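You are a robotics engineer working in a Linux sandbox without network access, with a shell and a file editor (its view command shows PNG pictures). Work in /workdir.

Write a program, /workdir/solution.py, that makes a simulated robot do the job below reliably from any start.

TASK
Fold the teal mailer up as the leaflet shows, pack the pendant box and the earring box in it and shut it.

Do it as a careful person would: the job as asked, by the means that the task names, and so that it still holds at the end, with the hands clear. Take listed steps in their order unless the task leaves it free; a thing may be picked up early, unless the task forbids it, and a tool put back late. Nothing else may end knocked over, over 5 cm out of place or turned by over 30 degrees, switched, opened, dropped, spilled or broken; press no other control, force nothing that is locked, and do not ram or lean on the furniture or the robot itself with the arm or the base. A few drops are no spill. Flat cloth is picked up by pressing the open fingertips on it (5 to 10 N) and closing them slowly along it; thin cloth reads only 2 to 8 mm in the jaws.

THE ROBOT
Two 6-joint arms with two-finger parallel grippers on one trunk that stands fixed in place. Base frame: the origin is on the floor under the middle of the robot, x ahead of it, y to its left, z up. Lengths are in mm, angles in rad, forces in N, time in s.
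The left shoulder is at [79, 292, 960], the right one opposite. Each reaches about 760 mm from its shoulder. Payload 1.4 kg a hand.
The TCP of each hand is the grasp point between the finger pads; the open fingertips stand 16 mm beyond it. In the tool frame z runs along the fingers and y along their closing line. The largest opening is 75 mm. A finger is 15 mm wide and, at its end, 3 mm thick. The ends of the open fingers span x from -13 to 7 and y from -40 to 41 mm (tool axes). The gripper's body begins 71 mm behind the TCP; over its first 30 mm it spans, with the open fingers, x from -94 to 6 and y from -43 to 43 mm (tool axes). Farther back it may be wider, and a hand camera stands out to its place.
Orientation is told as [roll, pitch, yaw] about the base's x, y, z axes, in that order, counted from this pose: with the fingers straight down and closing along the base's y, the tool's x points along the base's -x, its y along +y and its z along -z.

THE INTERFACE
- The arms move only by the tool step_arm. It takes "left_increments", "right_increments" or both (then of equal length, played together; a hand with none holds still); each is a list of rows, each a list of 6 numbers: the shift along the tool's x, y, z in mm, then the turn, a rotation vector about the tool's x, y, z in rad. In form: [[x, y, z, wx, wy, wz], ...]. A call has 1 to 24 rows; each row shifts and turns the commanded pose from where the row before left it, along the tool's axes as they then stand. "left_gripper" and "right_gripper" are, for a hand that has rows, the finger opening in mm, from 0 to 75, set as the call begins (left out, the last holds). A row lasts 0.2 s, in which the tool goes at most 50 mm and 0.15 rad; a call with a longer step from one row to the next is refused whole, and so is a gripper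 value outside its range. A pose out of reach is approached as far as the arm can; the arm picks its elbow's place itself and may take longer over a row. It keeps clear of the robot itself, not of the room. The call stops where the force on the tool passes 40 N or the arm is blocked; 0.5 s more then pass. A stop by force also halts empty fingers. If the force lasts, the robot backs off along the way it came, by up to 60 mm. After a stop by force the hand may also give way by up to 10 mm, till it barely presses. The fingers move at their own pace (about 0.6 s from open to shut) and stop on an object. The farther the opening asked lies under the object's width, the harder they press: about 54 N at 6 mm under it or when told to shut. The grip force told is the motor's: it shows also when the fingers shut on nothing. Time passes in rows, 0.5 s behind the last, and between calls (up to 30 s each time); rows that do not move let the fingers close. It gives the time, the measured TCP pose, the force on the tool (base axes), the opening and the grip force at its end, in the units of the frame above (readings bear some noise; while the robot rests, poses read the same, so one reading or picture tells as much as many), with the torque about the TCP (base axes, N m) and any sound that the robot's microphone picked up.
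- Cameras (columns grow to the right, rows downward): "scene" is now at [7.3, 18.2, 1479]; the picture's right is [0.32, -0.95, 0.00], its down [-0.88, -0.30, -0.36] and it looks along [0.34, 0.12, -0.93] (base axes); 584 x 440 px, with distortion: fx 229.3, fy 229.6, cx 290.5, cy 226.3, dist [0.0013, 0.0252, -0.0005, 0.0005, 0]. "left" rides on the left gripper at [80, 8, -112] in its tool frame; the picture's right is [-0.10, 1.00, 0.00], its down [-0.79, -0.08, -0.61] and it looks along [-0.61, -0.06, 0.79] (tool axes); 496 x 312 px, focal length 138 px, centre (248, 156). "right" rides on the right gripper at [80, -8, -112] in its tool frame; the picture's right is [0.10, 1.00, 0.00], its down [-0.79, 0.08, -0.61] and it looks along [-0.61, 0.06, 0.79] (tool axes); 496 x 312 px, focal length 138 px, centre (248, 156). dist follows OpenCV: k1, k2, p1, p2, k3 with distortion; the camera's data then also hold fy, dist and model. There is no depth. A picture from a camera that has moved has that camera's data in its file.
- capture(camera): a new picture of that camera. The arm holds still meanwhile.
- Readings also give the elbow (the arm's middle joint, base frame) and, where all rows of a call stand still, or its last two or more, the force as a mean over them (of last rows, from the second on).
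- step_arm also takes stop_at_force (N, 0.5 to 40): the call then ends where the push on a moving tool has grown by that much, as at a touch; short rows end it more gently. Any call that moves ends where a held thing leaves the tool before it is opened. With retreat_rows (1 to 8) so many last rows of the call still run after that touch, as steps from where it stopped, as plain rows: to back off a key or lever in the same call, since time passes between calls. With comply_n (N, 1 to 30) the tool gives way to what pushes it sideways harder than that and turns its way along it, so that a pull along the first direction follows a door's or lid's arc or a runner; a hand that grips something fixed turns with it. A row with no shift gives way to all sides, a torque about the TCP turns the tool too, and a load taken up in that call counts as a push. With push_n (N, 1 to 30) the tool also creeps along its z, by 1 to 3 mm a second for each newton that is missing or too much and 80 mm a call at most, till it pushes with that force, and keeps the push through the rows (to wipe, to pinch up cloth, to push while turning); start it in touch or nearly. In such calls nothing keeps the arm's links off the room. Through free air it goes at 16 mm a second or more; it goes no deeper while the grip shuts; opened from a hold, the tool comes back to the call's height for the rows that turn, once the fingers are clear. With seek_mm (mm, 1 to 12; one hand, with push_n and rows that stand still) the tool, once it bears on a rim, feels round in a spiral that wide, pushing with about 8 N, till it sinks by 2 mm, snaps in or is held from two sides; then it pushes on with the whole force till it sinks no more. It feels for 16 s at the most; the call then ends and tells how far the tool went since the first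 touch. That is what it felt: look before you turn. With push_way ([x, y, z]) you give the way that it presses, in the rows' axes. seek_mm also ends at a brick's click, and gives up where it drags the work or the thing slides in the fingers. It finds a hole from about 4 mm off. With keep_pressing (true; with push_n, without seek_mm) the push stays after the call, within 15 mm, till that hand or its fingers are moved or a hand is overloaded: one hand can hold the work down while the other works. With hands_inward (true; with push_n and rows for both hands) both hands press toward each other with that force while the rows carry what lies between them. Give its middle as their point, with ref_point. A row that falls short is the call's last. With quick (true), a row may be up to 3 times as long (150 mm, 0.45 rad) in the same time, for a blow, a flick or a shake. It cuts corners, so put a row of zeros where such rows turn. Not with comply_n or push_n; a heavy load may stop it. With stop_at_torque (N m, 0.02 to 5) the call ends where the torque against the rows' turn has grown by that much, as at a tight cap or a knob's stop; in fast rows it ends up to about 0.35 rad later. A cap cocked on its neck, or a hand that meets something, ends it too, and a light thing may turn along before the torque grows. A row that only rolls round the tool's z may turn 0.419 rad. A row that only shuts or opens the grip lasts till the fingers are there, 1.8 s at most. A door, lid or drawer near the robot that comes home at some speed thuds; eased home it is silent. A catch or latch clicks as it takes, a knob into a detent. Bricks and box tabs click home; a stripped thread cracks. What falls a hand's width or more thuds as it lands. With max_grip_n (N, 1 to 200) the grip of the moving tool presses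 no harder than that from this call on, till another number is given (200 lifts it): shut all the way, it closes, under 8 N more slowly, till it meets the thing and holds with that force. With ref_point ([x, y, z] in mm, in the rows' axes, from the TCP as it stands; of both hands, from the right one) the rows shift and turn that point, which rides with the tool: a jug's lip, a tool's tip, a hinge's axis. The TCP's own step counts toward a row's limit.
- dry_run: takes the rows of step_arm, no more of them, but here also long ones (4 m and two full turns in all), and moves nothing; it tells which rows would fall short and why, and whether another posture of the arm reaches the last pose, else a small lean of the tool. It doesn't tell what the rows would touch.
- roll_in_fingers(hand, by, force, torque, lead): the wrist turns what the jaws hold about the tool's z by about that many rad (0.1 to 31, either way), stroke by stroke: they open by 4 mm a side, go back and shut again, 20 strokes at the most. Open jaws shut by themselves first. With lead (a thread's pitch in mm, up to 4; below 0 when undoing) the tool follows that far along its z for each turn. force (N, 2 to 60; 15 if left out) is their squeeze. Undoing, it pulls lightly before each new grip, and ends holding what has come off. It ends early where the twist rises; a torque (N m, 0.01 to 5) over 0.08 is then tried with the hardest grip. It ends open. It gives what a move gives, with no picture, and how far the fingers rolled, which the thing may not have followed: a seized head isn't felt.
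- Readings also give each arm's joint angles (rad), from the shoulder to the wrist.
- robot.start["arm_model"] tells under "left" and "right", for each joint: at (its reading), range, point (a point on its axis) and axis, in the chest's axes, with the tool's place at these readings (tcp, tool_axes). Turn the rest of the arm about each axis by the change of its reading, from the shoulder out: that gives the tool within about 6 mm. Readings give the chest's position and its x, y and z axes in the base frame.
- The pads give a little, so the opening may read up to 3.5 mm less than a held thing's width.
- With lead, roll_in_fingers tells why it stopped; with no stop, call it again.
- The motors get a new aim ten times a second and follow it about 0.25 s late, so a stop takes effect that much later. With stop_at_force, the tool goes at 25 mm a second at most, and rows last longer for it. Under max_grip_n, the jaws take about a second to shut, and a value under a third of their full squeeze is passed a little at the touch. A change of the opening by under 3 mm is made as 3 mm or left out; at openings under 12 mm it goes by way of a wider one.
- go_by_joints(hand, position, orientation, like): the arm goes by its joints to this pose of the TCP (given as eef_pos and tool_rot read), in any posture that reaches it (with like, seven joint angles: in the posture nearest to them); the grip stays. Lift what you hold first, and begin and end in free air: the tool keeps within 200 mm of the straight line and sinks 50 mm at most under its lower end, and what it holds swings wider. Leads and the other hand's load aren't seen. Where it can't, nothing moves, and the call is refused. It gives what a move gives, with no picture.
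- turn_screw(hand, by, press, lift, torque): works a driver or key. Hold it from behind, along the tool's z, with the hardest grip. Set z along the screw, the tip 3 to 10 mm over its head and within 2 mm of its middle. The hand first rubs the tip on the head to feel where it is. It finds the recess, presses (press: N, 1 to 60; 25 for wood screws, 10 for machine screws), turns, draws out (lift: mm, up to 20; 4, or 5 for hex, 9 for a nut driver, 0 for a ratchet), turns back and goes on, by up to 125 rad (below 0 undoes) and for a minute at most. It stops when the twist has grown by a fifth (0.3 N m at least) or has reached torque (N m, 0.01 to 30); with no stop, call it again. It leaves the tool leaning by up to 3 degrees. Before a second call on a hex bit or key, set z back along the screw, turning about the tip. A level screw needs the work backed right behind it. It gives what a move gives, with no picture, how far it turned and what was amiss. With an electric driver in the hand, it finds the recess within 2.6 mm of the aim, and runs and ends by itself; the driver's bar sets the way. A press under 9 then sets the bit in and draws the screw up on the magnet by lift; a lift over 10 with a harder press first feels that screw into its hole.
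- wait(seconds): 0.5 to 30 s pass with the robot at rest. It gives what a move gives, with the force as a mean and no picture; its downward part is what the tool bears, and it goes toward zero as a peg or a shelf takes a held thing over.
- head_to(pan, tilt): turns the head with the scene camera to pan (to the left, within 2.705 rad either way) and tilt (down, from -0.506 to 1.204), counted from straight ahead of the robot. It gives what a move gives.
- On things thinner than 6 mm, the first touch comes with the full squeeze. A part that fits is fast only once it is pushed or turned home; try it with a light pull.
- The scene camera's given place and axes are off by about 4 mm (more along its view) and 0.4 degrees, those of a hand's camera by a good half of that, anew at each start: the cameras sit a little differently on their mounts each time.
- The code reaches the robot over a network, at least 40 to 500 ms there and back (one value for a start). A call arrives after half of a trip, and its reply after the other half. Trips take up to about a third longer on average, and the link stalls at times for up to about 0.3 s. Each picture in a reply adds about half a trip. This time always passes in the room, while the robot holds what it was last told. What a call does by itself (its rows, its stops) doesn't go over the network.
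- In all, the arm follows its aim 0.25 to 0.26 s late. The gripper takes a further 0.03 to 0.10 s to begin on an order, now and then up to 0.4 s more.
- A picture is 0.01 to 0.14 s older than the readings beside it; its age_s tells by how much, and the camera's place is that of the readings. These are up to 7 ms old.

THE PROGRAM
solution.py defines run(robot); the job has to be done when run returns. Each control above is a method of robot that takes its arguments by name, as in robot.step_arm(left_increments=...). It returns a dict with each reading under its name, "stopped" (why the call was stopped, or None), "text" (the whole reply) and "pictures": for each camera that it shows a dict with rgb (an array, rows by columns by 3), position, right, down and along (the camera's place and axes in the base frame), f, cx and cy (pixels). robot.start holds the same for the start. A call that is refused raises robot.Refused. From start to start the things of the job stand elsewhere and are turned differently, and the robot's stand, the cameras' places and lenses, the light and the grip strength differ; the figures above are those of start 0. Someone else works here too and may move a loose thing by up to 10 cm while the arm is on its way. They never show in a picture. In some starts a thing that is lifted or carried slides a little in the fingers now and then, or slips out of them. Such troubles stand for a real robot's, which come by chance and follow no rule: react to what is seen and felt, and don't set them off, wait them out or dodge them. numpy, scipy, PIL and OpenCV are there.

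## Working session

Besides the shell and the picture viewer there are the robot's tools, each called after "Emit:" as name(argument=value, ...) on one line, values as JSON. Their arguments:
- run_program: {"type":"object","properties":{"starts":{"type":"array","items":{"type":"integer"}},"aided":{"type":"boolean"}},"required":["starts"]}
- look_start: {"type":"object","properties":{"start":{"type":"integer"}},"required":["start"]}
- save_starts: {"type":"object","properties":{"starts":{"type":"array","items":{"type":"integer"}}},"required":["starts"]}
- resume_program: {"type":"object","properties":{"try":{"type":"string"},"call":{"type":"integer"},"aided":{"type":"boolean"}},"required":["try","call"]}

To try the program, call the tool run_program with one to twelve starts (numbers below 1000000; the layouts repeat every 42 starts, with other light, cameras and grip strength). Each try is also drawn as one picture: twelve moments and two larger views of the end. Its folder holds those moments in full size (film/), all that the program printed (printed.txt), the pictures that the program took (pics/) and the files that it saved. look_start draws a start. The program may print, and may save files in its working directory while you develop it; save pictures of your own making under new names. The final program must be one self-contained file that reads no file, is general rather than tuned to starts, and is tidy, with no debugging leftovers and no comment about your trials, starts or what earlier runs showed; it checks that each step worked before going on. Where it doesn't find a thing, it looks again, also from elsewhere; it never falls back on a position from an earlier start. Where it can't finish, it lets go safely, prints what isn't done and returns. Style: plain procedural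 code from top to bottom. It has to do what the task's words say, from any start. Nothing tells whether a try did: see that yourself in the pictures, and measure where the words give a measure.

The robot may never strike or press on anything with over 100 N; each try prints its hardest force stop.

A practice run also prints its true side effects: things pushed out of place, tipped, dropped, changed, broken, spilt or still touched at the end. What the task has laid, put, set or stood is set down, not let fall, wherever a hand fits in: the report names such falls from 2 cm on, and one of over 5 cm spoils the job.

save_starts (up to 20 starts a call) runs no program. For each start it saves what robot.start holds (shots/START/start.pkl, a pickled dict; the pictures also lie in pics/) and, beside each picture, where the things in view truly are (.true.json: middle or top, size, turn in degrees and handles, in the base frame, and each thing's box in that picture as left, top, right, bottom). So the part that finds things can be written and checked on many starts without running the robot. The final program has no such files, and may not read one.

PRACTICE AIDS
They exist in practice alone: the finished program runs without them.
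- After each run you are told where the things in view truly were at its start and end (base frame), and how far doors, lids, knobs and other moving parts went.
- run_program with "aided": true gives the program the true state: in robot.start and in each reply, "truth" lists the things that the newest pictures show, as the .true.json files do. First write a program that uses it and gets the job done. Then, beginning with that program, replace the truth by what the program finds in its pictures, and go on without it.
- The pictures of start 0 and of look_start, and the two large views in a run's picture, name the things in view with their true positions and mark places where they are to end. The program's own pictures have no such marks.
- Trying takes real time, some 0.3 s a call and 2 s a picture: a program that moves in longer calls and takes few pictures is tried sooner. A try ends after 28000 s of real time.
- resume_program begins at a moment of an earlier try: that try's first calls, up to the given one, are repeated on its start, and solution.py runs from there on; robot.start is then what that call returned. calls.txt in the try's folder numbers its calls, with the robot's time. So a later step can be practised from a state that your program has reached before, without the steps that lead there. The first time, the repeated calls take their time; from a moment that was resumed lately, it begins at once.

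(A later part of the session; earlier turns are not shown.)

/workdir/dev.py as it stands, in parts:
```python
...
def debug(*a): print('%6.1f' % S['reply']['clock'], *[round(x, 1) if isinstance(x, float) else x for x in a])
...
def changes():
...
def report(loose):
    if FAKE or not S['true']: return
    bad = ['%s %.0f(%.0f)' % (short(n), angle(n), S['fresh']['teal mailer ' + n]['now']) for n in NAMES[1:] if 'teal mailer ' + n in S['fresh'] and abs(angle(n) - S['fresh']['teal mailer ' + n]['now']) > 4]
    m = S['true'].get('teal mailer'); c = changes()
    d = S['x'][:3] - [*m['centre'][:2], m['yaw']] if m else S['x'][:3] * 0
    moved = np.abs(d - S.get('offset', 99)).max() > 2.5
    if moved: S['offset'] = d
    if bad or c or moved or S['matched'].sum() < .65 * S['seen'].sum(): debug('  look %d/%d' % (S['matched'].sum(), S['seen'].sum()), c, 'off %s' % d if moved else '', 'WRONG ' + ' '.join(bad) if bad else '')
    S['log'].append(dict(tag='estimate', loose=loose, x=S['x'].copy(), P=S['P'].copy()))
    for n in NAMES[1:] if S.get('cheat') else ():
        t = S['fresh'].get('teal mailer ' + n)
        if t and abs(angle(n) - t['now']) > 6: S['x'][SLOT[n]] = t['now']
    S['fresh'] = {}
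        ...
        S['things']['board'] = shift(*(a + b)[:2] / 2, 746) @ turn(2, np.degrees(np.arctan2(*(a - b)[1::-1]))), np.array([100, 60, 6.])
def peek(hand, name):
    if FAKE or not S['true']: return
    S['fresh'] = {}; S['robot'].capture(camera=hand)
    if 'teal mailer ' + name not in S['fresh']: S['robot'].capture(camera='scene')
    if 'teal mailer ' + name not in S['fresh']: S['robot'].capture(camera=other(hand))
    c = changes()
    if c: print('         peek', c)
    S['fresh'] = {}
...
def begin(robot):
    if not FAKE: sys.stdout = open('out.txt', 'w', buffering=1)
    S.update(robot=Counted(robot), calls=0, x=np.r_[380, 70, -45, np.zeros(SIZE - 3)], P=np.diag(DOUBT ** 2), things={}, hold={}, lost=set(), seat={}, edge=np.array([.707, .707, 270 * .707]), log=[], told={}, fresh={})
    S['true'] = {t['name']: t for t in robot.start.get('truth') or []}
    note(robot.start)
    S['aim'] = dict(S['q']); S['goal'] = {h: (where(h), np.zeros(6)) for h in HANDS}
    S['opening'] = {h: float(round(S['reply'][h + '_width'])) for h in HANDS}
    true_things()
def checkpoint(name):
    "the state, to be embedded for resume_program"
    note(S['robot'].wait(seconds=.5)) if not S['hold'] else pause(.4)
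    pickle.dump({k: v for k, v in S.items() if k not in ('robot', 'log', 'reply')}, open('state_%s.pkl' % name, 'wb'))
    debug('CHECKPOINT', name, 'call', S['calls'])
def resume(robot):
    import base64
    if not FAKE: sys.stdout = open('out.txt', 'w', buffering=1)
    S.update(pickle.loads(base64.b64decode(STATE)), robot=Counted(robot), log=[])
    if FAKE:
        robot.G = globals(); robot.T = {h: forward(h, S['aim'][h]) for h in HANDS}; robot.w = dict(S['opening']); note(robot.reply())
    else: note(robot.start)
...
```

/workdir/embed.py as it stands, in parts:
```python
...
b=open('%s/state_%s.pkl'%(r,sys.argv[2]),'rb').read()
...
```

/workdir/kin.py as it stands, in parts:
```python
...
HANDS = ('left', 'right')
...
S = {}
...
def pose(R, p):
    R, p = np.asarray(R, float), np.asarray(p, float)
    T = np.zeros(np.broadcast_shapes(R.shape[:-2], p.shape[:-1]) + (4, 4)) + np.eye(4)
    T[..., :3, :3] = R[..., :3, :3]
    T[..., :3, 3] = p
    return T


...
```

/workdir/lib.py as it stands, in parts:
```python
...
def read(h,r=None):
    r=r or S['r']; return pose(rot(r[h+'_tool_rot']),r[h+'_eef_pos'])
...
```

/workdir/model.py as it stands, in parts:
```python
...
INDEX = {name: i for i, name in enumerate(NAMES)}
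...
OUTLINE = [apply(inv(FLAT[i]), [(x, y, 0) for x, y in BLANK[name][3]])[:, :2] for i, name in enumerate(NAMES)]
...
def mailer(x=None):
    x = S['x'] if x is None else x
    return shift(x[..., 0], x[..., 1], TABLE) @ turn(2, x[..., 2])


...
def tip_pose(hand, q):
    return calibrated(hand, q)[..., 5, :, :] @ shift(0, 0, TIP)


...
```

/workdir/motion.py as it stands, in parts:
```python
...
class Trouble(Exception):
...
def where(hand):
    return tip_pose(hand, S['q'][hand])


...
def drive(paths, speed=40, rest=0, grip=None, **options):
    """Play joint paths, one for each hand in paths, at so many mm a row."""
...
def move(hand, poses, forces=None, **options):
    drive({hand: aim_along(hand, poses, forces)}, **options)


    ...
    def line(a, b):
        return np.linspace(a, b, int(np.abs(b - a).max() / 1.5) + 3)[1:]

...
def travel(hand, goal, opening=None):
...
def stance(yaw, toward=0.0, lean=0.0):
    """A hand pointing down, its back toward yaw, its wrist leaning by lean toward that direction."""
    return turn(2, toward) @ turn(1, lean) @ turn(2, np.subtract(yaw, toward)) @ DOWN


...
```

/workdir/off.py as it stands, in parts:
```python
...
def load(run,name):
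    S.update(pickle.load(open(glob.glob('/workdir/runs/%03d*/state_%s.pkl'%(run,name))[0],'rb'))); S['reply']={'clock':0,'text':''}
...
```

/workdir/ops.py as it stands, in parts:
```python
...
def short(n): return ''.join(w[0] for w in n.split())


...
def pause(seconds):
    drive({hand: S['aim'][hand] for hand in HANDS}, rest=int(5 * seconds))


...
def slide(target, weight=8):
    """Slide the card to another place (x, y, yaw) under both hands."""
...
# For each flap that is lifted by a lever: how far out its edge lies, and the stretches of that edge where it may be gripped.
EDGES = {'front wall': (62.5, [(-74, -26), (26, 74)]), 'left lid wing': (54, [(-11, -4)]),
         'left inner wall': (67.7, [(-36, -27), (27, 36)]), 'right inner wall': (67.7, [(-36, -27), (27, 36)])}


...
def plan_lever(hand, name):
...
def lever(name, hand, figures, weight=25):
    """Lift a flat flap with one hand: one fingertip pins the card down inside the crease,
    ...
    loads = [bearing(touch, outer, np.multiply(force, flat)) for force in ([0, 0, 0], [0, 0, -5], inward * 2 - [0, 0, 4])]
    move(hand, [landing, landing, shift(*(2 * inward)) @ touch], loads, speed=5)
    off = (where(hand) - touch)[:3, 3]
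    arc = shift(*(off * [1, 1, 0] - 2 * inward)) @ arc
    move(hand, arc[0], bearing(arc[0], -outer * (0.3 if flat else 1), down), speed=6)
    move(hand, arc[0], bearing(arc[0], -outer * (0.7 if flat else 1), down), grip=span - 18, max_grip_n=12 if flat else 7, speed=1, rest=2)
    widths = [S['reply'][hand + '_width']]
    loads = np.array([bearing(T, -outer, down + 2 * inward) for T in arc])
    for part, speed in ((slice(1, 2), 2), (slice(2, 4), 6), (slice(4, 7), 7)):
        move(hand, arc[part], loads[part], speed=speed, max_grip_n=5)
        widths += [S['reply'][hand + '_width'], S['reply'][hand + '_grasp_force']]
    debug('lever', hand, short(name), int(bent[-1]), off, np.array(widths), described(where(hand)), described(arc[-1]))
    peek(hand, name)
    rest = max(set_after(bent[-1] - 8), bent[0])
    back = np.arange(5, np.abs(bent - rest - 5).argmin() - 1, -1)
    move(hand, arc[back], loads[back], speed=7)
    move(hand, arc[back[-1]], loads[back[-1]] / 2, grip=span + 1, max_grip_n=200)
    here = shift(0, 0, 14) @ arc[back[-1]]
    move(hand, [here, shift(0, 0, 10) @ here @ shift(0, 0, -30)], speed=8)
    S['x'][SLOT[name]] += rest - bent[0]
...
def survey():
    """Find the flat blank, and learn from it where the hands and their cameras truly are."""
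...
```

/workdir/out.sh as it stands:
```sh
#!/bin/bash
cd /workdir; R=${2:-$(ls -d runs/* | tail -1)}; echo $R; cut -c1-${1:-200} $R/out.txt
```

```bash
cd /workdir && cat > calls.sh <<'E'
#!/bin/bash
# calls.sh rundir hand from to [regex of readings]
awk -v h=$2 -v a=$3 -v b=$4 -v pat="${5:-eef_pos|force|ft_torque|width|grasp_force}" '/^## /{n=$2; if(n>=a&&n<=b&&$3!="capture"){s=$0; gsub(/_increments|step_arm|[{}\047]/,"",s); printf "\n%s | ",substr(s,4,60)}} n>=a&&n<=b&&$0~("^"h"_("pat"):"){sub(/^[a-z]*_[a-z_ ]*: /,""); printf "%s ",$0} n>=a&&n<=b&&/^stopped|reach/{printf "%s ",substr($0,1,100)}' /workdir/runs/$1*/texts.txt; echo
E
chmod +x calls.sh; ./calls.sh 052_start57 left 76 90 'eef_pos|force|joint angles|width'; ./calls.sh 052_start15 left 62 68
```

```text
77  left_gripper: 66.5, left: 13  | [565.5, 216.3, 779.7] [-3.2, 1.0, 1.0] 66.9 [0.232, 0.962, 0.0, 1.223, 0.871, 1.545, -2.021] 
81  left: 1  | [567.5, 217.2, 764.1] [-0.3, -0.1, 0.9] 66.9 [0.23, 0.998, 0.0, 1.222, 0.838, 1.545, -2.033] 
82  left: 1  | [578.4, 210.7, 763.2] [-3.8, 1.1, 0.6] 66.9 [0.237, 1.031, 0.0, 1.162, 0.845, 1.546, -2.035] 
83  left: 9  | [570.2, 210.2, 755.3] [-4.9, 2.7, 6.9] 67.2 [0.243, 1.04, 0.0, 1.176, 0.853, 1.548, -2.035] 
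84  left: 13  | [561.4, 217.9, 751.2] [7.3, -7.5, 19.4] 66.0 [0.236, 0.993, 0.0, 1.293, 0.771, 1.562, -2.072] 
85  max_grip_n: 12, left_gripper: 47.5, left: 9  | [555.0, 224.0, 749.8] [6.9, -7.3, 17.3] 46.5 [0.234, 0.988, 0.0, 1.306, 0.787, 1.581, -2.073] 
86  max_grip_n: 5, left: 10  | [558.1, 218.1, 751.5] [3.3, -2.0, 10.4] 46.8 [0.271, 1.037, 0.0, 1.213, 0.871, 1.663, -2.073] 
87  max_grip_n: 5, left: 5  | [556.6, 209.8, 757.3] [2.3, 3.4, 10.8] 47.4 [0.353, 1.103, 0.0, 1.114, 0.967, 1.871, -2.032] 
88  max_grip_n: 5, left: 8  | [549.4, 198.7, 758.8] [6.7, 4.3, 18.5] 47.1 [0.476, 1.133, 0.0, 1.229, 0.841, 2.238, -2.004] 
90  left: 8  | [551.9, 208.4, 758.3] [1.0, -0.6, 14.4] 47.4 [0.363, 1.112, 0.0, 1.096, 1.007, 1.887, -2.019] 

62  left: 1  | [356.8, 69.7, 768.4] [-2.2, 1.3, 1.2] [0.09, -0.01, 0.01] 74.6 0.2 
63  left: 6  | [362.6, 71.4, 761.6] [-1.9, -2.5, 7.0] [-0.12, 0.3, 0.02] 74.9 1.5 
64  left: 5  | [360.5, 68.9, 757.3] [-3.6, 2.8, 22.9] [0.21, -0.85, 0.06] 74.4 0.0 
65  max_grip_n: 12, left_gripper: 56.0, left: 10  | [360.9, 69.8, 757.3] [-3.0, 2.3, 23.0] [0.24, -0.9, 0.0] 71.2 10.3 
66  max_grip_n: 5, left: 10  | [362.7, 69.2, 762.0] [-6.2, 2.1, 22.3] [0.28, -0.85, 0.05] 67.0 6.0 
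67  max_grip_n: 5, left: 6  | [367.9, 71.0, 770.0] [-7.4, 0.7, 21.7] [0.2, -0.62, -0.07] 62.1 10.6 
68  max_grip_n: 5, left: 8  | [368.1, 69.4, 771.5] [-3.2, 1.0, 1.3] [0.04, -0.02, 0.0] 57.9 0.1 stopped in row 2 (left hand): the force on the tool passed its limit at 40 N (the readings are from  
```

```bash
cd /workdir && python3 - <<'E'
s=open('ops.py').read()
old=s[s.index("    for part, speed in ((slice(1, 2), 2)"):s.index("    debug('lever', hand, short(name)")]
new='''    for k in range(1, 7):
        move(hand, arc[k], loads[k], speed=5, max_grip_n=5)
        peek(hand, name, False)
        debug('  roll %.1f want %.1f is %.1f' % (np.degrees(np.arcsin(abs(where(hand)[2, 1]))), bent[k], S['true']['teal mailer ' + name]['now']), S['reply'][hand + '_width'], S['reply'][hand + '_grasp_force'], S['reply'][hand + '_force'], (where(hand) - arc[k])[:3, 3] @ mailer()[:3, :3])
'''
s=s.replace(old,new)
s=s.replace("""'left lid wing': (54, [(-11, -4)]),
""","""'left lid wing': (54, [(-11, -4)]),
         'left front ear': (47, [(-20, 4)]), 'right front ear': (47, [(-4, 20)]),
""")
open('ops.py','w').write(s)
s=open('dev.py').read()
s=s.replace("def peek(hand, name):","def peek(hand, name, tell=True):").replace("""    c = changes()
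    if c: print('         peek', c)""","""    c = tell and changes()
    if c: print('         peek', c)""")
open('dev.py','w').write(s)
E
python3 - <<'E'
import sys; sys.path.insert(0,'/workdir')
from model import *
for n in ('left front ear','right front ear','left lid wing'): print(n, OUTLINE[INDEX[n]].round().tolist())
E
cat > x2.py <<'E'
from dev import *
def job(robot):
    begin(robot); S['cheat'] = True
    survey()
    slide((408, 88, -73))
    checkpoint('a')
    for n in ('left lid wing', 'left front ear', 'front wall'):
        mark, hand, figures = max((plan_lever(hand, n) for hand in HANDS), key=lambda plan: plan[0])
        debug(n, mark)
        lever(n, hand, figures)
E
```

```text
left front ear [[0.0, -29.0], [47.0, -29.0], [47.0, 14.0], [22.0, 29.0], [0.0, 29.0]]
right front ear [[0.0, -29.0], [22.0, -29.0], [47.0, -14.0], [47.0, 29.0], [0.0, 29.0]]
left lid wing [[0.0, -40.0], [54.0, -21.0], [54.0, 6.0], [38.0, 27.0], [18.0, 43.0], [0.0, 50.0]]
```

```bash
cd /workdir && sed -i "s/'left front ear': (47, \[(-20, 4)\]), 'right front ear': (47, \[(-4, 20)\])/'left front ear': (47, [(-10, 4)]), 'right front ear': (47, [(-4, 10)])/" ops.py && sed -i "s/^def peek(hand, name, tell=True):/def peek(hand, name, tell=True):\n    if FAKE: S['true'].setdefault('teal mailer ' + name, {'now': 0})/" dev.py && ./mk.sh kin.py model.py motion.py vision.py ops.py dev.py x2.py; python3 fake.py 15 2>&1 | grep -v roll | cut -c1-190
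```

```text
   0.0 slide [408.  88. -73.] [427.   66.5 -74. ] -5.9 14.8 14.8
   6.1 pin right (127 -27 3|y166 l0>-180) (127 -27 3|y166 l0>-70) [0, 0, 0]
  11.6 pin left (-119 32 3|y79 l0>-180) (-119 32 3|y79 l0>71) [0, 0, 0]
  18.4 CHECKPOINT a call 13
  18.4 left lid wing 6.4
  38.8 lever left llw 44 [ 0.6 -1.9 -0. ] [47.5] (-96 170 24|y81 l44>-45) (-96 170 24|y81 l44>-45)
  44.3 left front ear 11.6
  63.6 lever left lfe 50 [ 0.6 -1.9  0. ] [40.5] (-100 -73 20|y90 l38>-1) (-100 -73 20|y90 l38>-1)
  69.5 front wall 12.3
  89.2 lever left fw 49 [1.9 0.6 0. ] [56.] (-52 -67 27|y5 l42>109) (-52 -67 27|y5 l42>109)
  94.9 END real 13 cpu 13
calls 55 cpu 13
```

Emit:
run_program(starts=[15], aided=true)

```text
start 15: the program ran to its end; ended at 146 s after 128 calls; force stops 0; side effects: none; picture: runs/053_start15/film.png
truly, at the start (base frame, mm): teal mailer middle [446.0, 45.0, 741.0], turned -75.0 degrees; pendant box middle [646.0, -106.0, 762.0], turned -159.0 degrees; teal mailer inside top [450.0, 46.0, 743.0], turned -75.0 degrees; earring box middle [674.0, -192.0, 761.0], turned -159.0 degrees; teal mailer left inner wall middle [398.0, 233.0, 741.0], turned to -0.0 degrees (shut 90.0, open 0.0); mailer leaflet middle [601.0, 436.0, 873.0], turned -47.0 degrees; teal mailer left wall top middle [406.0, 200.0, 741.0], turned to -0.0 degrees (shut 90.0, open 0.0); teal mailer left outer wall middle [415.0, 166.0, 741.0], turned to -0.0 degrees (shut 90.0, open 0.0); teal mailer left front ear middle [339.0, 133.0, 741.0], turned to -0.0 degrees (shut 90.0, open 0.0); teal mailer left back ear middle [497.0, 175.0, 741.0], turned to 0.0 degrees (shut 90.0, open 0.0)
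truly, at the end (base frame, mm): teal mailer middle [422.0, 57.0, 742.0], turned -69.0 degrees; pendant box middle [646.0, -106.0, 762.0], turned -159.0 degrees; teal mailer inside top [426.0, 58.0, 743.0], turned -69.0 degrees; earring box middle [674.0, -192.0, 761.0], turned -159.0 degrees; teal mailer front wall middle [346.0, 27.0, 746.0], turned to 7.7 degrees (shut 90.0, open 0.0); teal mailer left front ear middle [307.0, 131.0, 753.0], turned to 19.0 degrees (shut 90.0, open 0.0); teal mailer left outer wall middle [377.0, 173.0, 742.0], turned to 0.2 degrees (shut 90.0, open 0.0); teal mailer right front ear middle [388.0, -78.0, 746.0], turned to 0.2 degrees (shut 90.0, open 0.0); teal mailer back wall middle [500.0, 87.0, 742.0], turned to 0.0 degrees (shut 90.0, open 0.0); teal mailer left inner wall middle [352.0, 237.0, 742.0], turned to -0.0 degrees (shut 90.0, open 0.0); teal mailer left back ear middle [457.0, 191.0, 742.0], turned to 0.3 degrees (shut 90.0, open 0.0); teal mailer right outer wall middle [468.0, -60.0, 742.0], turned to 0.2 degrees (shut 90.0, open 0.0); teal mailer right wall top middle [481.0, -92.0, 742.0], turned to -0.1 degrees (shut 90.0, open 0.0); teal mailer right back ear middle [539.0, -18.0, 742.0], turned to 0.5 degrees (shut 90.0, open 0.0); teal mailer lid middle [576.0, 117.0, 742.0], turned to -0.0 degrees (shut 90.0, open 0.0); teal mailer left lid wing middle [537.0, 214.0, 745.0], turned to 9.3 degrees (shut 90.0, open 0.0)
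truly, parts that move: teal mailer left inner wall turns from 90 (shut) to 0 (open) degrees: -0 at the start, -0 to -0 on the way, -0 at the end; teal mailer left wall top turns from 90 (shut) to 0 (open) degrees: -0 at the start, -0 to 0.5 on the way, 0.4 at the end; teal mailer left outer wall turns from 90 (shut) to 0 (open) degrees: -0 at the start, -0 to 0.6 on the way, 0.2 at the end; teal mailer left front ear turns from 90 (shut) to 0 (open) degrees: -0 at the start, -0 to 43.7 on the way, 19 at the end; teal mailer left back ear turns from 90 (shut) to 0 (open) degrees: 0 at the start, 0 to 0.3 on the way, 0.3 at the end; teal mailer back wall turns from 90 (shut) to 0 (open) degrees: -0 at the start, -0.1 to -0 on the way, 0 at the end; teal mailer front wall turns from 90 (shut) to 0 (open) degrees: 0 at the start, 0 to 27.9 on the way, 7.7 at the end; teal mailer left lid wing turns from 90 (shut) to 0 (open) degrees: 0 at the start, 0 to 26.8 on the way, 9.3 at the end
```

```bash
cd /workdir && ./out.sh | tail -n +9
```

```text
  47.6   look 239/256 at 411,81,741,-73 t0 off [-1.8  3.5 -0.3] 
  52.7 CHECKPOINT a call 43
  52.7 left lid wing -11.0
  68.0   roll 1.4 want 5.8 is 3.7 62.6 8.0 [-3.4, 2.5, 19.4] [ 2.5  2.4 -5.3]
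  69.0   roll 5.6 want 10.8 is 8.7 62.2 7.0 [-5.0, 2.3, 16.8] [ 3.5  2.9 -5. ]
  70.1   roll 9.0 want 15.8 is 13.1 62.1 5.4 [-3.3, 4.4, 17.9] [ 3.7  0.8 -5.9]
  71.4   roll 12.9 want 20.9 is 17.8 61.8 3.7 [1.4, 2.9, 20.2] [ 3.9 -0.8 -5.8]
  73.2   roll 17.2 want 25.9 is 22.4 59.0 9.1 [0.7, 5.3, 18.2] [ 3.1 -2.3 -6.3]
  74.7   roll 21.0 want 31.0 is 26.8 58.6 6.3 [1.4, 3.8, 19.7] [ 3.5 -3.7 -6.8]
  74.7 lever left llw 30 [ 5.9 -6.6  0.5] [62.6] (-90 169 12|y84 l35>-57) (-94 173 19|y84 l38>-56)
         peek llw 27 at 412,79,742,-75 t0
  80.3   look 209/217 llw 9  
  80.3 left front ear 12.0
  91.5   look 207/218 at 401,68,742,-71 t0  
 101.5   roll 3.4 want 8.3 is 7.0 55.0 7.0 [-5.7, 3.0, 17.9] [ 1.5  2.8 -2.8]
 103.0   roll 9.8 want 16.7 is 15.2 54.7 4.5 [-6.2, 5.4, 20.6] [ 2.3  2.5 -2.8]
 104.9   roll 16.7 want 25.0 is 22.5 51.5 6.3 [-5.7, 6.5, 22.3] [ 3.   2.6 -3.2]
 106.4   roll 22.8 want 33.3 is 29.8 51.0 3.7 [-5.7, 7.0, 23.8] [ 3.7  2.1 -3.7]
 108.4   roll 29.6 want 41.7 is 36.4 48.2 7.3 [-5.3, 6.9, 24.7] [ 4.3  1.7 -4.7]
 109.9   roll 36.0 want 50.0 is 43.7 47.7 4.6 [-6.2, 8.3, 26.2] [ 4.7  1.2 -5.4]
 109.9 lever left lfe 50 [10.9 -6.9  0.6] [55.4] (-87 -65 15|y89 l36>-2) (-92 -66 20|y90 l38>-2)
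         peek lfe 44 at 409,57,742,-70 t0
 116.1   look 211/220 lfe 19 at 410,55,742,-70 t0  WRONG lfe 26(19)
 116.1 front wall 12.4
 132.1   roll 5.1 want 8.6 is 7.4 69.4 5.4 [-6.3, 2.5, 20.7] [ 1.7 -1.4 -2.2]
 133.6   roll 11.3 want 16.9 is 14.3 69.0 4.0 [-7.0, 1.6, 21.2] [ 2.  -0.6 -3.1]
 135.6   roll 18.3 want 25.2 is 21.1 65.9 5.8 [-8.5, 1.5, 21.0] [ 2.8  0.7 -3.8]
 137.0   roll 24.5 want 33.5 is 27.9 65.4 3.6 [-9.6, 1.0, 21.2] [ 3.   2.2 -4.6]
 138.7   roll 31.6 want 41.7 is 7.7 55.7 0.0 [-9.7, 0.3, 19.2] [ 4.   4.2 -7.1]
 140.2   roll 38.2 want 50.0 is 7.7 55.4 0.1 [-10.3, 0.0, 22.0] [ 4.1  4.2 -8.5]
 140.2 lever left fw 50 [ 7.4 -2.2  1.5] [73.6] (-41 -58 18|y4 l39>103) (-45 -62 27|y3 l41>102)
         peek fw 8 at 420,57,741,-68 t0
 145.9   look 161/175 at 422,57,742,-69 t0  
 145.9 END real 166 cpu 17
```

```bash
cd /workdir && ./calls.sh 053_start15 left 66 86 'eef_pos|force|joint angles|width'; grep -n "^## 7[0-9]" runs/053_start15/texts.txt | cut -c1-100 | head -12
```

```text
66  left: 7  | [545.2, 224.3, 757.5] [-3.7, 2.0, 12.1] 58.2 [0.185, 1.309, 0.0, 0.618, 1.194, 1.775, 0.456] 
67  max_grip_n: 200, left_gripper: 66.5, left: 1  | [548.7, 225.7, 762.4] [0.5, 0.7, 8.0] 66.1 [0.182, 1.295, 0.0, 0.625, 1.185, 1.773, 0.45] 
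68  left: 8  | [539.3, 222.3, 811.3] [3.4, -0.6, -0.2] 66.2 [0.188, 1.234, 0.0, 0.555, 1.337, 1.766, 0.456] 
72  right_gripper: 0.0, right: 12  | [539.1, 222.0, 812.8] [2.0, -1.4, -1.1] 66.2 [0.188, 1.232, 0.0, 0.553, 1.342, 1.765, 0.456] 
73  left_gripper: 59.5, left: 23  | [308.7, 178.3, 785.7] [2.2, 0.3, -1.3] 59.4 [0.319, 0.469, 0.0, 2.101, 0.616, 1.485, 0.564] 
77  left: 2  | [290.8, 160.3, 769.2] [0.9, 1.0, 1.0] 59.4 [0.386, 0.475, 0.0, 2.187, 0.508, 1.478, 0.684] 
78  left: 1  | [293.6, 156.2, 765.4] [-2.0, 1.3, 0.0] 59.4 [0.393, 0.489, 0.0, 2.183, 0.487, 1.48, 0.707] 
79  left: 7  | [305.7, 144.1, 759.3] [-1.2, 1.1, 0.3] 59.4 [0.405, 0.515, 0.0, 2.168, 0.424, 1.466, 0.723] 
80  left: 5  | [309.8, 145.5, 756.0] [-4.4, -2.1, 18.5] 59.0 [0.433, 0.578, 0.0, 2.07, 0.534, 1.539, 0.761] 
81  max_grip_n: 12, left_gripper: 40.5, left: 9  | [309.4, 147.0, 755.6] [-4.6, -1.2, 18.8] 55.4 [0.433, 0.581, 0.0, 2.066, 0.543, 1.548, 0.761] 
82  max_grip_n: 5, left: 5  | [310.2, 143.1, 760.1] [-5.7, 3.0, 17.9] 55.0 [0.475, 0.627, 0.0, 1.969, 0.667, 1.609, 0.796] 
84  max_grip_n: 5, left: 4  | [311.5, 140.4, 764.6] [-6.2, 5.4, 20.6] 54.7 [0.517, 0.686, 0.0, 1.854, 0.806, 1.681, 0.843] 
86  max_grip_n: 5, left: 4  | [313.5, 137.2, 768.5] [-5.7, 6.5, 22.3] 51.5 [0.562, 0.759, 0.0, 1.73, 0.949, 1.759, 0.899] 
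847:## 70 capture {'camera': 'right'} 
849:## 71 capture {'camera': 'scene'} 
851:## 72 step_arm {'right_gripper': 0.0, 'right_increments': 12} 
872:## 73 step_arm {'left_gripper': 59.5, 'left_increments': 23} 
893:## 74 capture {'camera': 'left'} 
895:## 75 capture {'camera': 'right'} 
897:## 76 capture {'camera': 'scene'} 
899:## 77 step_arm {'left_increments': 2} 
920:## 78 step_arm {'left_increments': 1} 
941:## 79 step_arm {'left_increments': 7} 
```

```bash
cd /workdir
cat > x2.py <<'E'
from dev import *
def job(robot):
    resume(robot); R = np.random.default_rng(1); out = []
    for base in ([(330, 230, 860, -35, 0, 0), (330, -230, 860, 35, 0, 0)], [(480, 200, 850, 10, 100, 40), (480, -200, 850, -10, -100, 40)], [(300, 200, 880, 20, 180, 35), (430, -240, 850, 40, -150, 35)]):
        T = {h: pose(stance(*b[3:]), b[:3]) for h, b in zip(HANDS, base)}
        for h in HANDS: travel(h, T[h], 0)
        q0 = {h: S['aim'][h].copy() for h in HANDS}
        for k in range(22):
            size = (3, 1, .4)[k % 3]
            goal = {h: (q0[h] if k % 3 == 0 else S['aim'][h]) + size * R.normal(0, [.5, .5, .5, 1.5, 1.5, 1.5]) for h in HANDS}
            drive(goal, speed=(20, 6)[k % 2])
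            out.append([np.r_[S['aim'][h], S['q'][h], S['reply'][h + '_force']] for h in HANDS])
            if k % 11 == 10:
                pause(1); out.append([np.r_[S['aim'][h], S['q'][h], S['reply'][h + '_force']] for h in HANDS])
        for h in HANDS: S['goal'][h] = tip_pose(h, S['aim'][h]), np.zeros(6)
    np.save('fr.npy', out)
E
python3 embed.py 53 a; ./mk.sh kin.py model.py motion.py vision.py ops.py dev.py state.py x2.py; python3 fake.py 15
```

```text
053_start15 call 43
 108.4 END real 0 cpu 0
calls 78 cpu 0
```

Emit:
resume_program(try="053_start15", call=43)

```text
start 15: the program ran to its end; ended at 152 s after 78 calls; force stops 0; side effects: none; picture: runs/054_start15/film.png
truly, at the start (base frame, mm): teal mailer middle [446.0, 45.0, 741.0], turned -75.0 degrees; pendant box middle [646.0, -106.0, 762.0], turned -159.0 degrees; teal mailer inside top [450.0, 46.0, 743.0], turned -75.0 degrees; earring box middle [674.0, -192.0, 761.0], turned -159.0 degrees; teal mailer left inner wall middle [398.0, 233.0, 741.0], turned to -0.0 degrees (shut 90.0, open 0.0); mailer leaflet middle [601.0, 436.0, 873.0], turned -47.0 degrees; teal mailer left wall top middle [406.0, 200.0, 741.0], turned to -0.0 degrees (shut 90.0, open 0.0); teal mailer left outer wall middle [415.0, 166.0, 741.0], turned to -0.0 degrees (shut 90.0, open 0.0); teal mailer left front ear middle [339.0, 133.0, 741.0], turned to -0.0 degrees (shut 90.0, open 0.0); teal mailer left back ear middle [497.0, 175.0, 741.0], turned to 0.0 degrees (shut 90.0, open 0.0)
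truly, at the end (base frame, mm): teal mailer middle [411.0, 81.0, 742.0], turned -73.0 degrees; pendant box middle [646.0, -106.0, 762.0], turned -159.0 degrees; teal mailer inside top [415.0, 83.0, 743.0], turned -73.0 degrees; earring box middle [674.0, -192.0, 761.0], turned -159.0 degrees; teal mailer left front ear middle [300.0, 165.0, 742.0], turned to 0.1 degrees (shut 90.0, open 0.0); teal mailer left wall top middle [365.0, 234.0, 742.0], turned to 0.5 degrees (shut 90.0, open 0.0); teal mailer left outer wall middle [375.0, 201.0, 742.0], turned to -0.0 degrees (shut 90.0, open 0.0); teal mailer left inner wall middle [355.0, 267.0, 742.0], turned to 0.0 degrees (shut 90.0, open 0.0); teal mailer right inner wall middle [467.0, -104.0, 742.0], turned to 0.0 degrees (shut 90.0, open 0.0); teal mailer front wall middle [332.0, 57.0, 742.0], turned to -0.0 degrees (shut 90.0, open 0.0); teal mailer right wall top middle [457.0, -72.0, 742.0], turned to 0.0 degrees (shut 90.0, open 0.0); teal mailer left back ear middle [456.0, 213.0, 742.0], turned to 0.1 degrees (shut 90.0, open 0.0); teal mailer right front ear middle [366.0, -50.0, 742.0], turned to 0.0 degrees (shut 90.0, open 0.0); teal mailer right outer wall middle [447.0, -38.0, 742.0], turned to 0.1 degrees (shut 90.0, open 0.0); teal mailer back wall middle [491.0, 106.0, 742.0], turned to 0.0 degrees (shut 90.0, open 0.0); teal mailer left lid wing middle [538.0, 230.0, 742.0], turned to 0.0 degrees (shut 90.0, open 0.0)
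truly, parts that move: teal mailer left inner wall turns from 90 (shut) to 0 (open) degrees: -0 at the start, -0 to -0 on the way, 0 at the end; teal mailer left wall top turns from 90 (shut) to 0 (open) degrees: -0 at the start, -0 to 0.5 on the way, 0.5 at the end; teal mailer left outer wall turns from 90 (shut) to 0 (open) degrees: -0 at the start, -0 to -0 on the way, -0 at the end; teal mailer left front ear turns from 90 (shut) to 0 (open) degrees: -0 at the start, -0 to 0.1 on the way, 0.1 at the end; teal mailer left back ear turns from 90 (shut) to 0 (open) degrees: 0 at the start, 0 to 0.1 on the way, 0.1 at the end; teal mailer back wall turns from 90 (shut) to 0 (open) degrees: -0 at the start, -0 to -0 on the way, 0 at the end; teal mailer front wall turns from 90 (shut) to 0 (open) degrees: 0 at the start, 0 to 0 on the way, -0 at the end; teal mailer left lid wing turns from 90 (shut) to 0 (open) degrees: 0 at the start, 0 to 0 on the way, 0 at the end
```

```bash
cd /workdir && python3 -c "import matplotlib" 2>&1; cat > plot.py <<'E'
"tiny scatter plots with cv2"
import cv2,numpy as np
def scatter(sets,title='',w=330,h=260,xr=None,yr=None,line=False):
    im=np.full((h,w,3),255,np.uint8); X=np.concatenate([s[0] for s in sets]); Y=np.concatenate([s[1] for s in sets])
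    xr=xr or (X.min(),X.max()); yr=yr or (Y.min(),Y.max())
    f=lambda x,y:(int(8+(x-xr[0])/(xr[1]-xr[0]+1e-9)*(w-16)),int(h-8-(y-yr[0])/(yr[1]-yr[0]+1e-9)*(h-30)))
    cv2.line(im,f(xr[0],0),f(xr[1],0),(180,)*3); cv2.line(im,f(0,yr[0]),f(0,yr[1]),(180,)*3); cv2.rectangle(im,(0,0),(w-1,h-1),(0,0,0))
    for s,c in zip(sets,[(0,0,220),(200,0,0),(0,150,0),(0,140,200),(160,0,160),(0,0,0)]):
        P=[f(x,y) for x,y in zip(*s[:2])]
        for p in P: cv2.circle(im,p,2,c,-1)
        if line: cv2.polylines(im,[np.array(P)],False,c)
    cv2.putText(im,'%s x %.2g..%.2g y %.2g..%.2g'%(title,*xr,*yr),(4,14),0,.42,(0,0,0),1); return im
def sheet(ims,c=3,f='/workdir/tmp/a.png'):
    while len(ims)%c: ims.append(ims[0]*0)
    cv2.imwrite(f,np.vstack([np.hstack(ims[k:k+c]) for k in range(0,len(ims),c)]))
E
python3 - <<'E'
import numpy as np,sys; sys.path.insert(0,'/workdir')
from plot import *
D=np.load('/workdir/runs/054_start15/fr.npy'); A=D[...,:6]; Q=D[...,6:12]
ims=[]
for j in range(6):
    ims.append(scatter([(np.clip(A[1:,h,j]-Q[:-1,h,j],-(1,3)[j>2],(1,3)[j>2]),A[1:,h,j]-Q[1:,h,j]) for h in (0,1)],'j%d'%j))
sheet(ims)
E
```

```text
Traceback (most recent call last):
  File "<string>", line 1, in <module>
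    import matplotlib
ModuleNotFoundError: No module named 'matplotlib'
```

View /workdir/tmp/a.png

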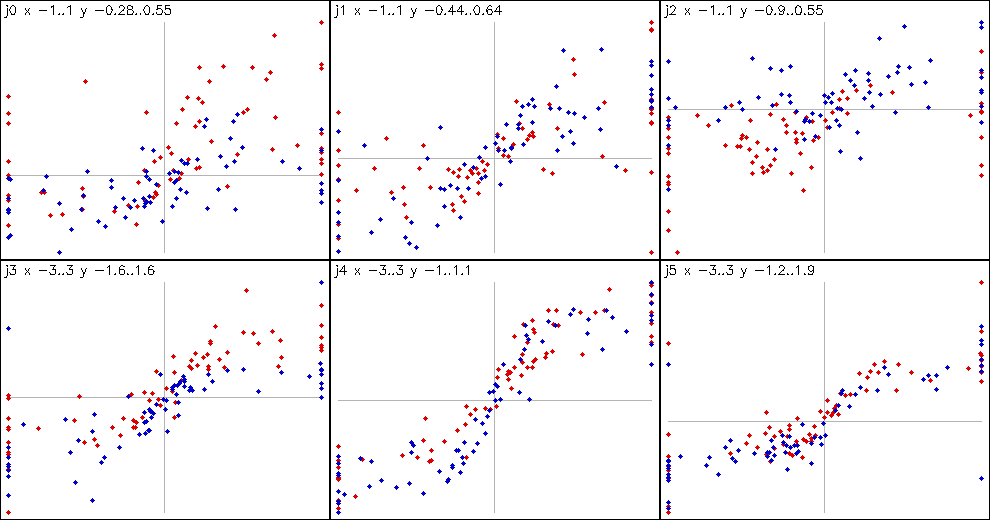

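```bash
cd /workdir && python3 - <<'E'
import numpy as np,sys; sys.path.insert(0,'/workdir')
from plot import *
np.set_printoptions(precision=2,suppress=True,linewidth=200)
D=np.load('/workdir/runs/054_start15/fr.npy'); A=D[...,:6]; Q=D[...,6:12]
for k in range(1,len(D)):
    if np.all(A[k]==A[k-1]) and k<50:
        for h in (0,1): print(k,h,'step',A[k-1,h]-A[k-2,h],'lag',A[k-1,h]-Q[k-1,h],'after pause',A[k,h]-Q[k,h])
for k in range(0,11): print(k,A[k,0]-A[k-1,0],A[k,0]-Q[k,0],Q[k,0]-Q[k-1,0])
E
grep -m3 -A22 "^## 5[0]" runs/054_start15/texts.txt | cut -c1-150
```

```text
11 0 step [ 0.76 -0.76 -1.23  0.93  3.82 -1.5 ] lag [ 0.11 -0.19 -0.25  0.51  0.98 -0.42] after pause [ 0.01 -0.2  -0.15  0.39  0.44 -0.47]
11 1 step [-0.63  0.29 -0.42 -0.76 -0.52  0.8 ] lag [-0.12  0.11 -0.   -0.48  0.02  0.58] after pause [-0.1   0.05  0.09 -0.51  0.    0.37]
23 0 step [ 1.58 -0.4   1.3  -2.01 -3.08  0.35] lag [ 0.05 -0.27  0.2  -0.43 -0.55  0.13] after pause [ 0.02 -0.21  0.12 -0.28 -0.53  0.09]
23 1 step [ 1.25 -0.39  0.48  3.81 -0.98 -5.25] lag [ 0.09 -0.22  0.16  0.37 -0.42 -0.53] after pause [ 0.01 -0.28  0.19  0.21 -0.47 -0.32]
35 0 step [-0.45 -0.09 -0.05  1.71  0.87 -1.13] lag [-0.12 -0.05 -0.37  0.88  0.76 -0.26] after pause [-0.1  -0.03 -0.39  0.74  0.64 -0.22]
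35 1 step [ 0.34  0.39 -0.06 -0.39 -0.29 -2.54] lag [ 0.03  0.24  0.08 -0.27 -0.66 -0.54] after pause [ 0.    0.28  0.01 -0.2  -0.67 -0.42]
47 0 step [ 1.26 -0.75 -0.3  -6.41 -8.43  6.02] lag [ 0.04 -0.16 -0.18 -0.29 -0.71  0.66] after pause [ 0.08 -0.05 -0.19 -0.03 -0.27  0.66]
47 1 step [-3.75  0.52  3.99 -2.26  8.15  7.27] lag [-0.13  0.21  0.11 -0.36  0.91  0.68] after pause [-0.11  0.25 -0.   -0.33  0.56  0.46]
0 [  9.88  36.74 -36.43  22.5   22.06  65.84] [ 0.14  0.24 -0.08 -0.73  0.91  0.7 ] [ 10.08  36.62 -36.68  23.77  21.9   65.27]
1 [-0.37 -0.08 -0.24  0.9   0.06 -0.44] [-0.11  0.17 -0.31  0.56  0.4   0.1 ] [-0.12 -0.01 -0.01 -0.39  0.57  0.17]
2 [-0.54 -0.38 -0.03 -0.25  0.13  0.13] [-0.14 -0.18 -0.03  0.22  0.43  0.22] [-0.51 -0.04 -0.32  0.09  0.1   0.01]
3 [-0.38 -3.25  0.03  5.71 -9.78 -4.77] [-0.08 -0.1  -0.07  0.68 -0.73 -0.54] [-0.44 -3.32  0.07  5.25 -8.62 -4.02]
4 [ 0.3   0.45  0.16 -1.23  1.1  -0.75] [ 0.19  0.26  0.01 -0.35  0.6  -0.35] [ 0.03  0.09  0.08 -0.21 -0.24 -0.94]
5 [ 0.01  0.05 -0.2  -0.66  0.12 -0.28] [ 0.02 -0.05 -0.02 -0.41  0.31 -0.46] [ 0.18  0.36 -0.17 -0.6   0.41 -0.17]
6 [-0.75  3.1   0.16  5.43  2.75 -2.56] [-0.15  0.17 -0.03  0.82  0.54 -0.65] [-0.58  2.88  0.17  4.2   2.52 -2.37]
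7 [ 0.44  0.34 -0.32 -0.    0.67  0.7 ] [ 0.12  0.39 -0.35  0.42  0.7   0.29] [ 0.18  0.11  0.    0.4   0.51 -0.24]
8 [-0.03  0.01 -0.29  0.2  -0.39  0.52] [-0.01  0.14 -0.23  0.43  0.12  0.59] [ 0.11  0.26 -0.41  0.19  0.19  0.22]
9 [ 3.43 -1.64 -0.81 -3.58  0.41  9.28] [ 0.08 -0.31 -0.05 -0.41  0.36  0.83] [ 3.34 -1.2  -0.99 -2.73  0.18  9.05]
10 [ 0.76 -0.76 -1.23  0.93  3.82 -1.5 ] [ 0.11 -0.19 -0.25  0.51  0.98 -0.42] [ 0.74 -0.88 -1.04  0.    3.2  -0.25]
## 50 step_arm {'left_increments': 1, 'right_increments': 1} 
clock: 63.3
left_eef_pos: [336.2, 238.0, 888.4]
left_tool_rot: [0.094, 0.05, -0.573]
left_force: [-0.2, 0.0, 0.6]
left_ft_torque: [0.04, 0.03, 0.02]
left_width: 0.0
left_grasp_force: 41.9
left_joint angles: [0.319, 0.284, 0.0, 1.883, 1.0, 1.674, -0.253]
left_elbow: [149.1, 269.9, 1212.9]
right_eef_pos: [333.9, -219.8, 884.3]
right_tool_rot: [-0.035, -0.087, 0.724]
right_force: [1.7, 0.4, -0.6]
right_ft_torque: [-0.03, -0.01, 0.01]
right_width: 0.0
right_grasp_force: 43.7
right_joint angles: [0.344, 0.183, 0.0, 2.002, 0.862, 1.571, -0.38]
right_elbow: [124.1, -277.2, 1220.0]
left joints allow a turn about the tool's z of: [1.745, -2.443]
right joints allow a turn about the tool's z of: [2.618, -1.745]
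chest position: [-0.1, -0.2, 960.1]
chest axes: [[1.0, 0.0, 0.0], [0.0, 1.0, 0.0], [0.0, 0.0, 1.0]]
## 51 step_arm {'left_increments': 1, 'right_increments': 1} 
```

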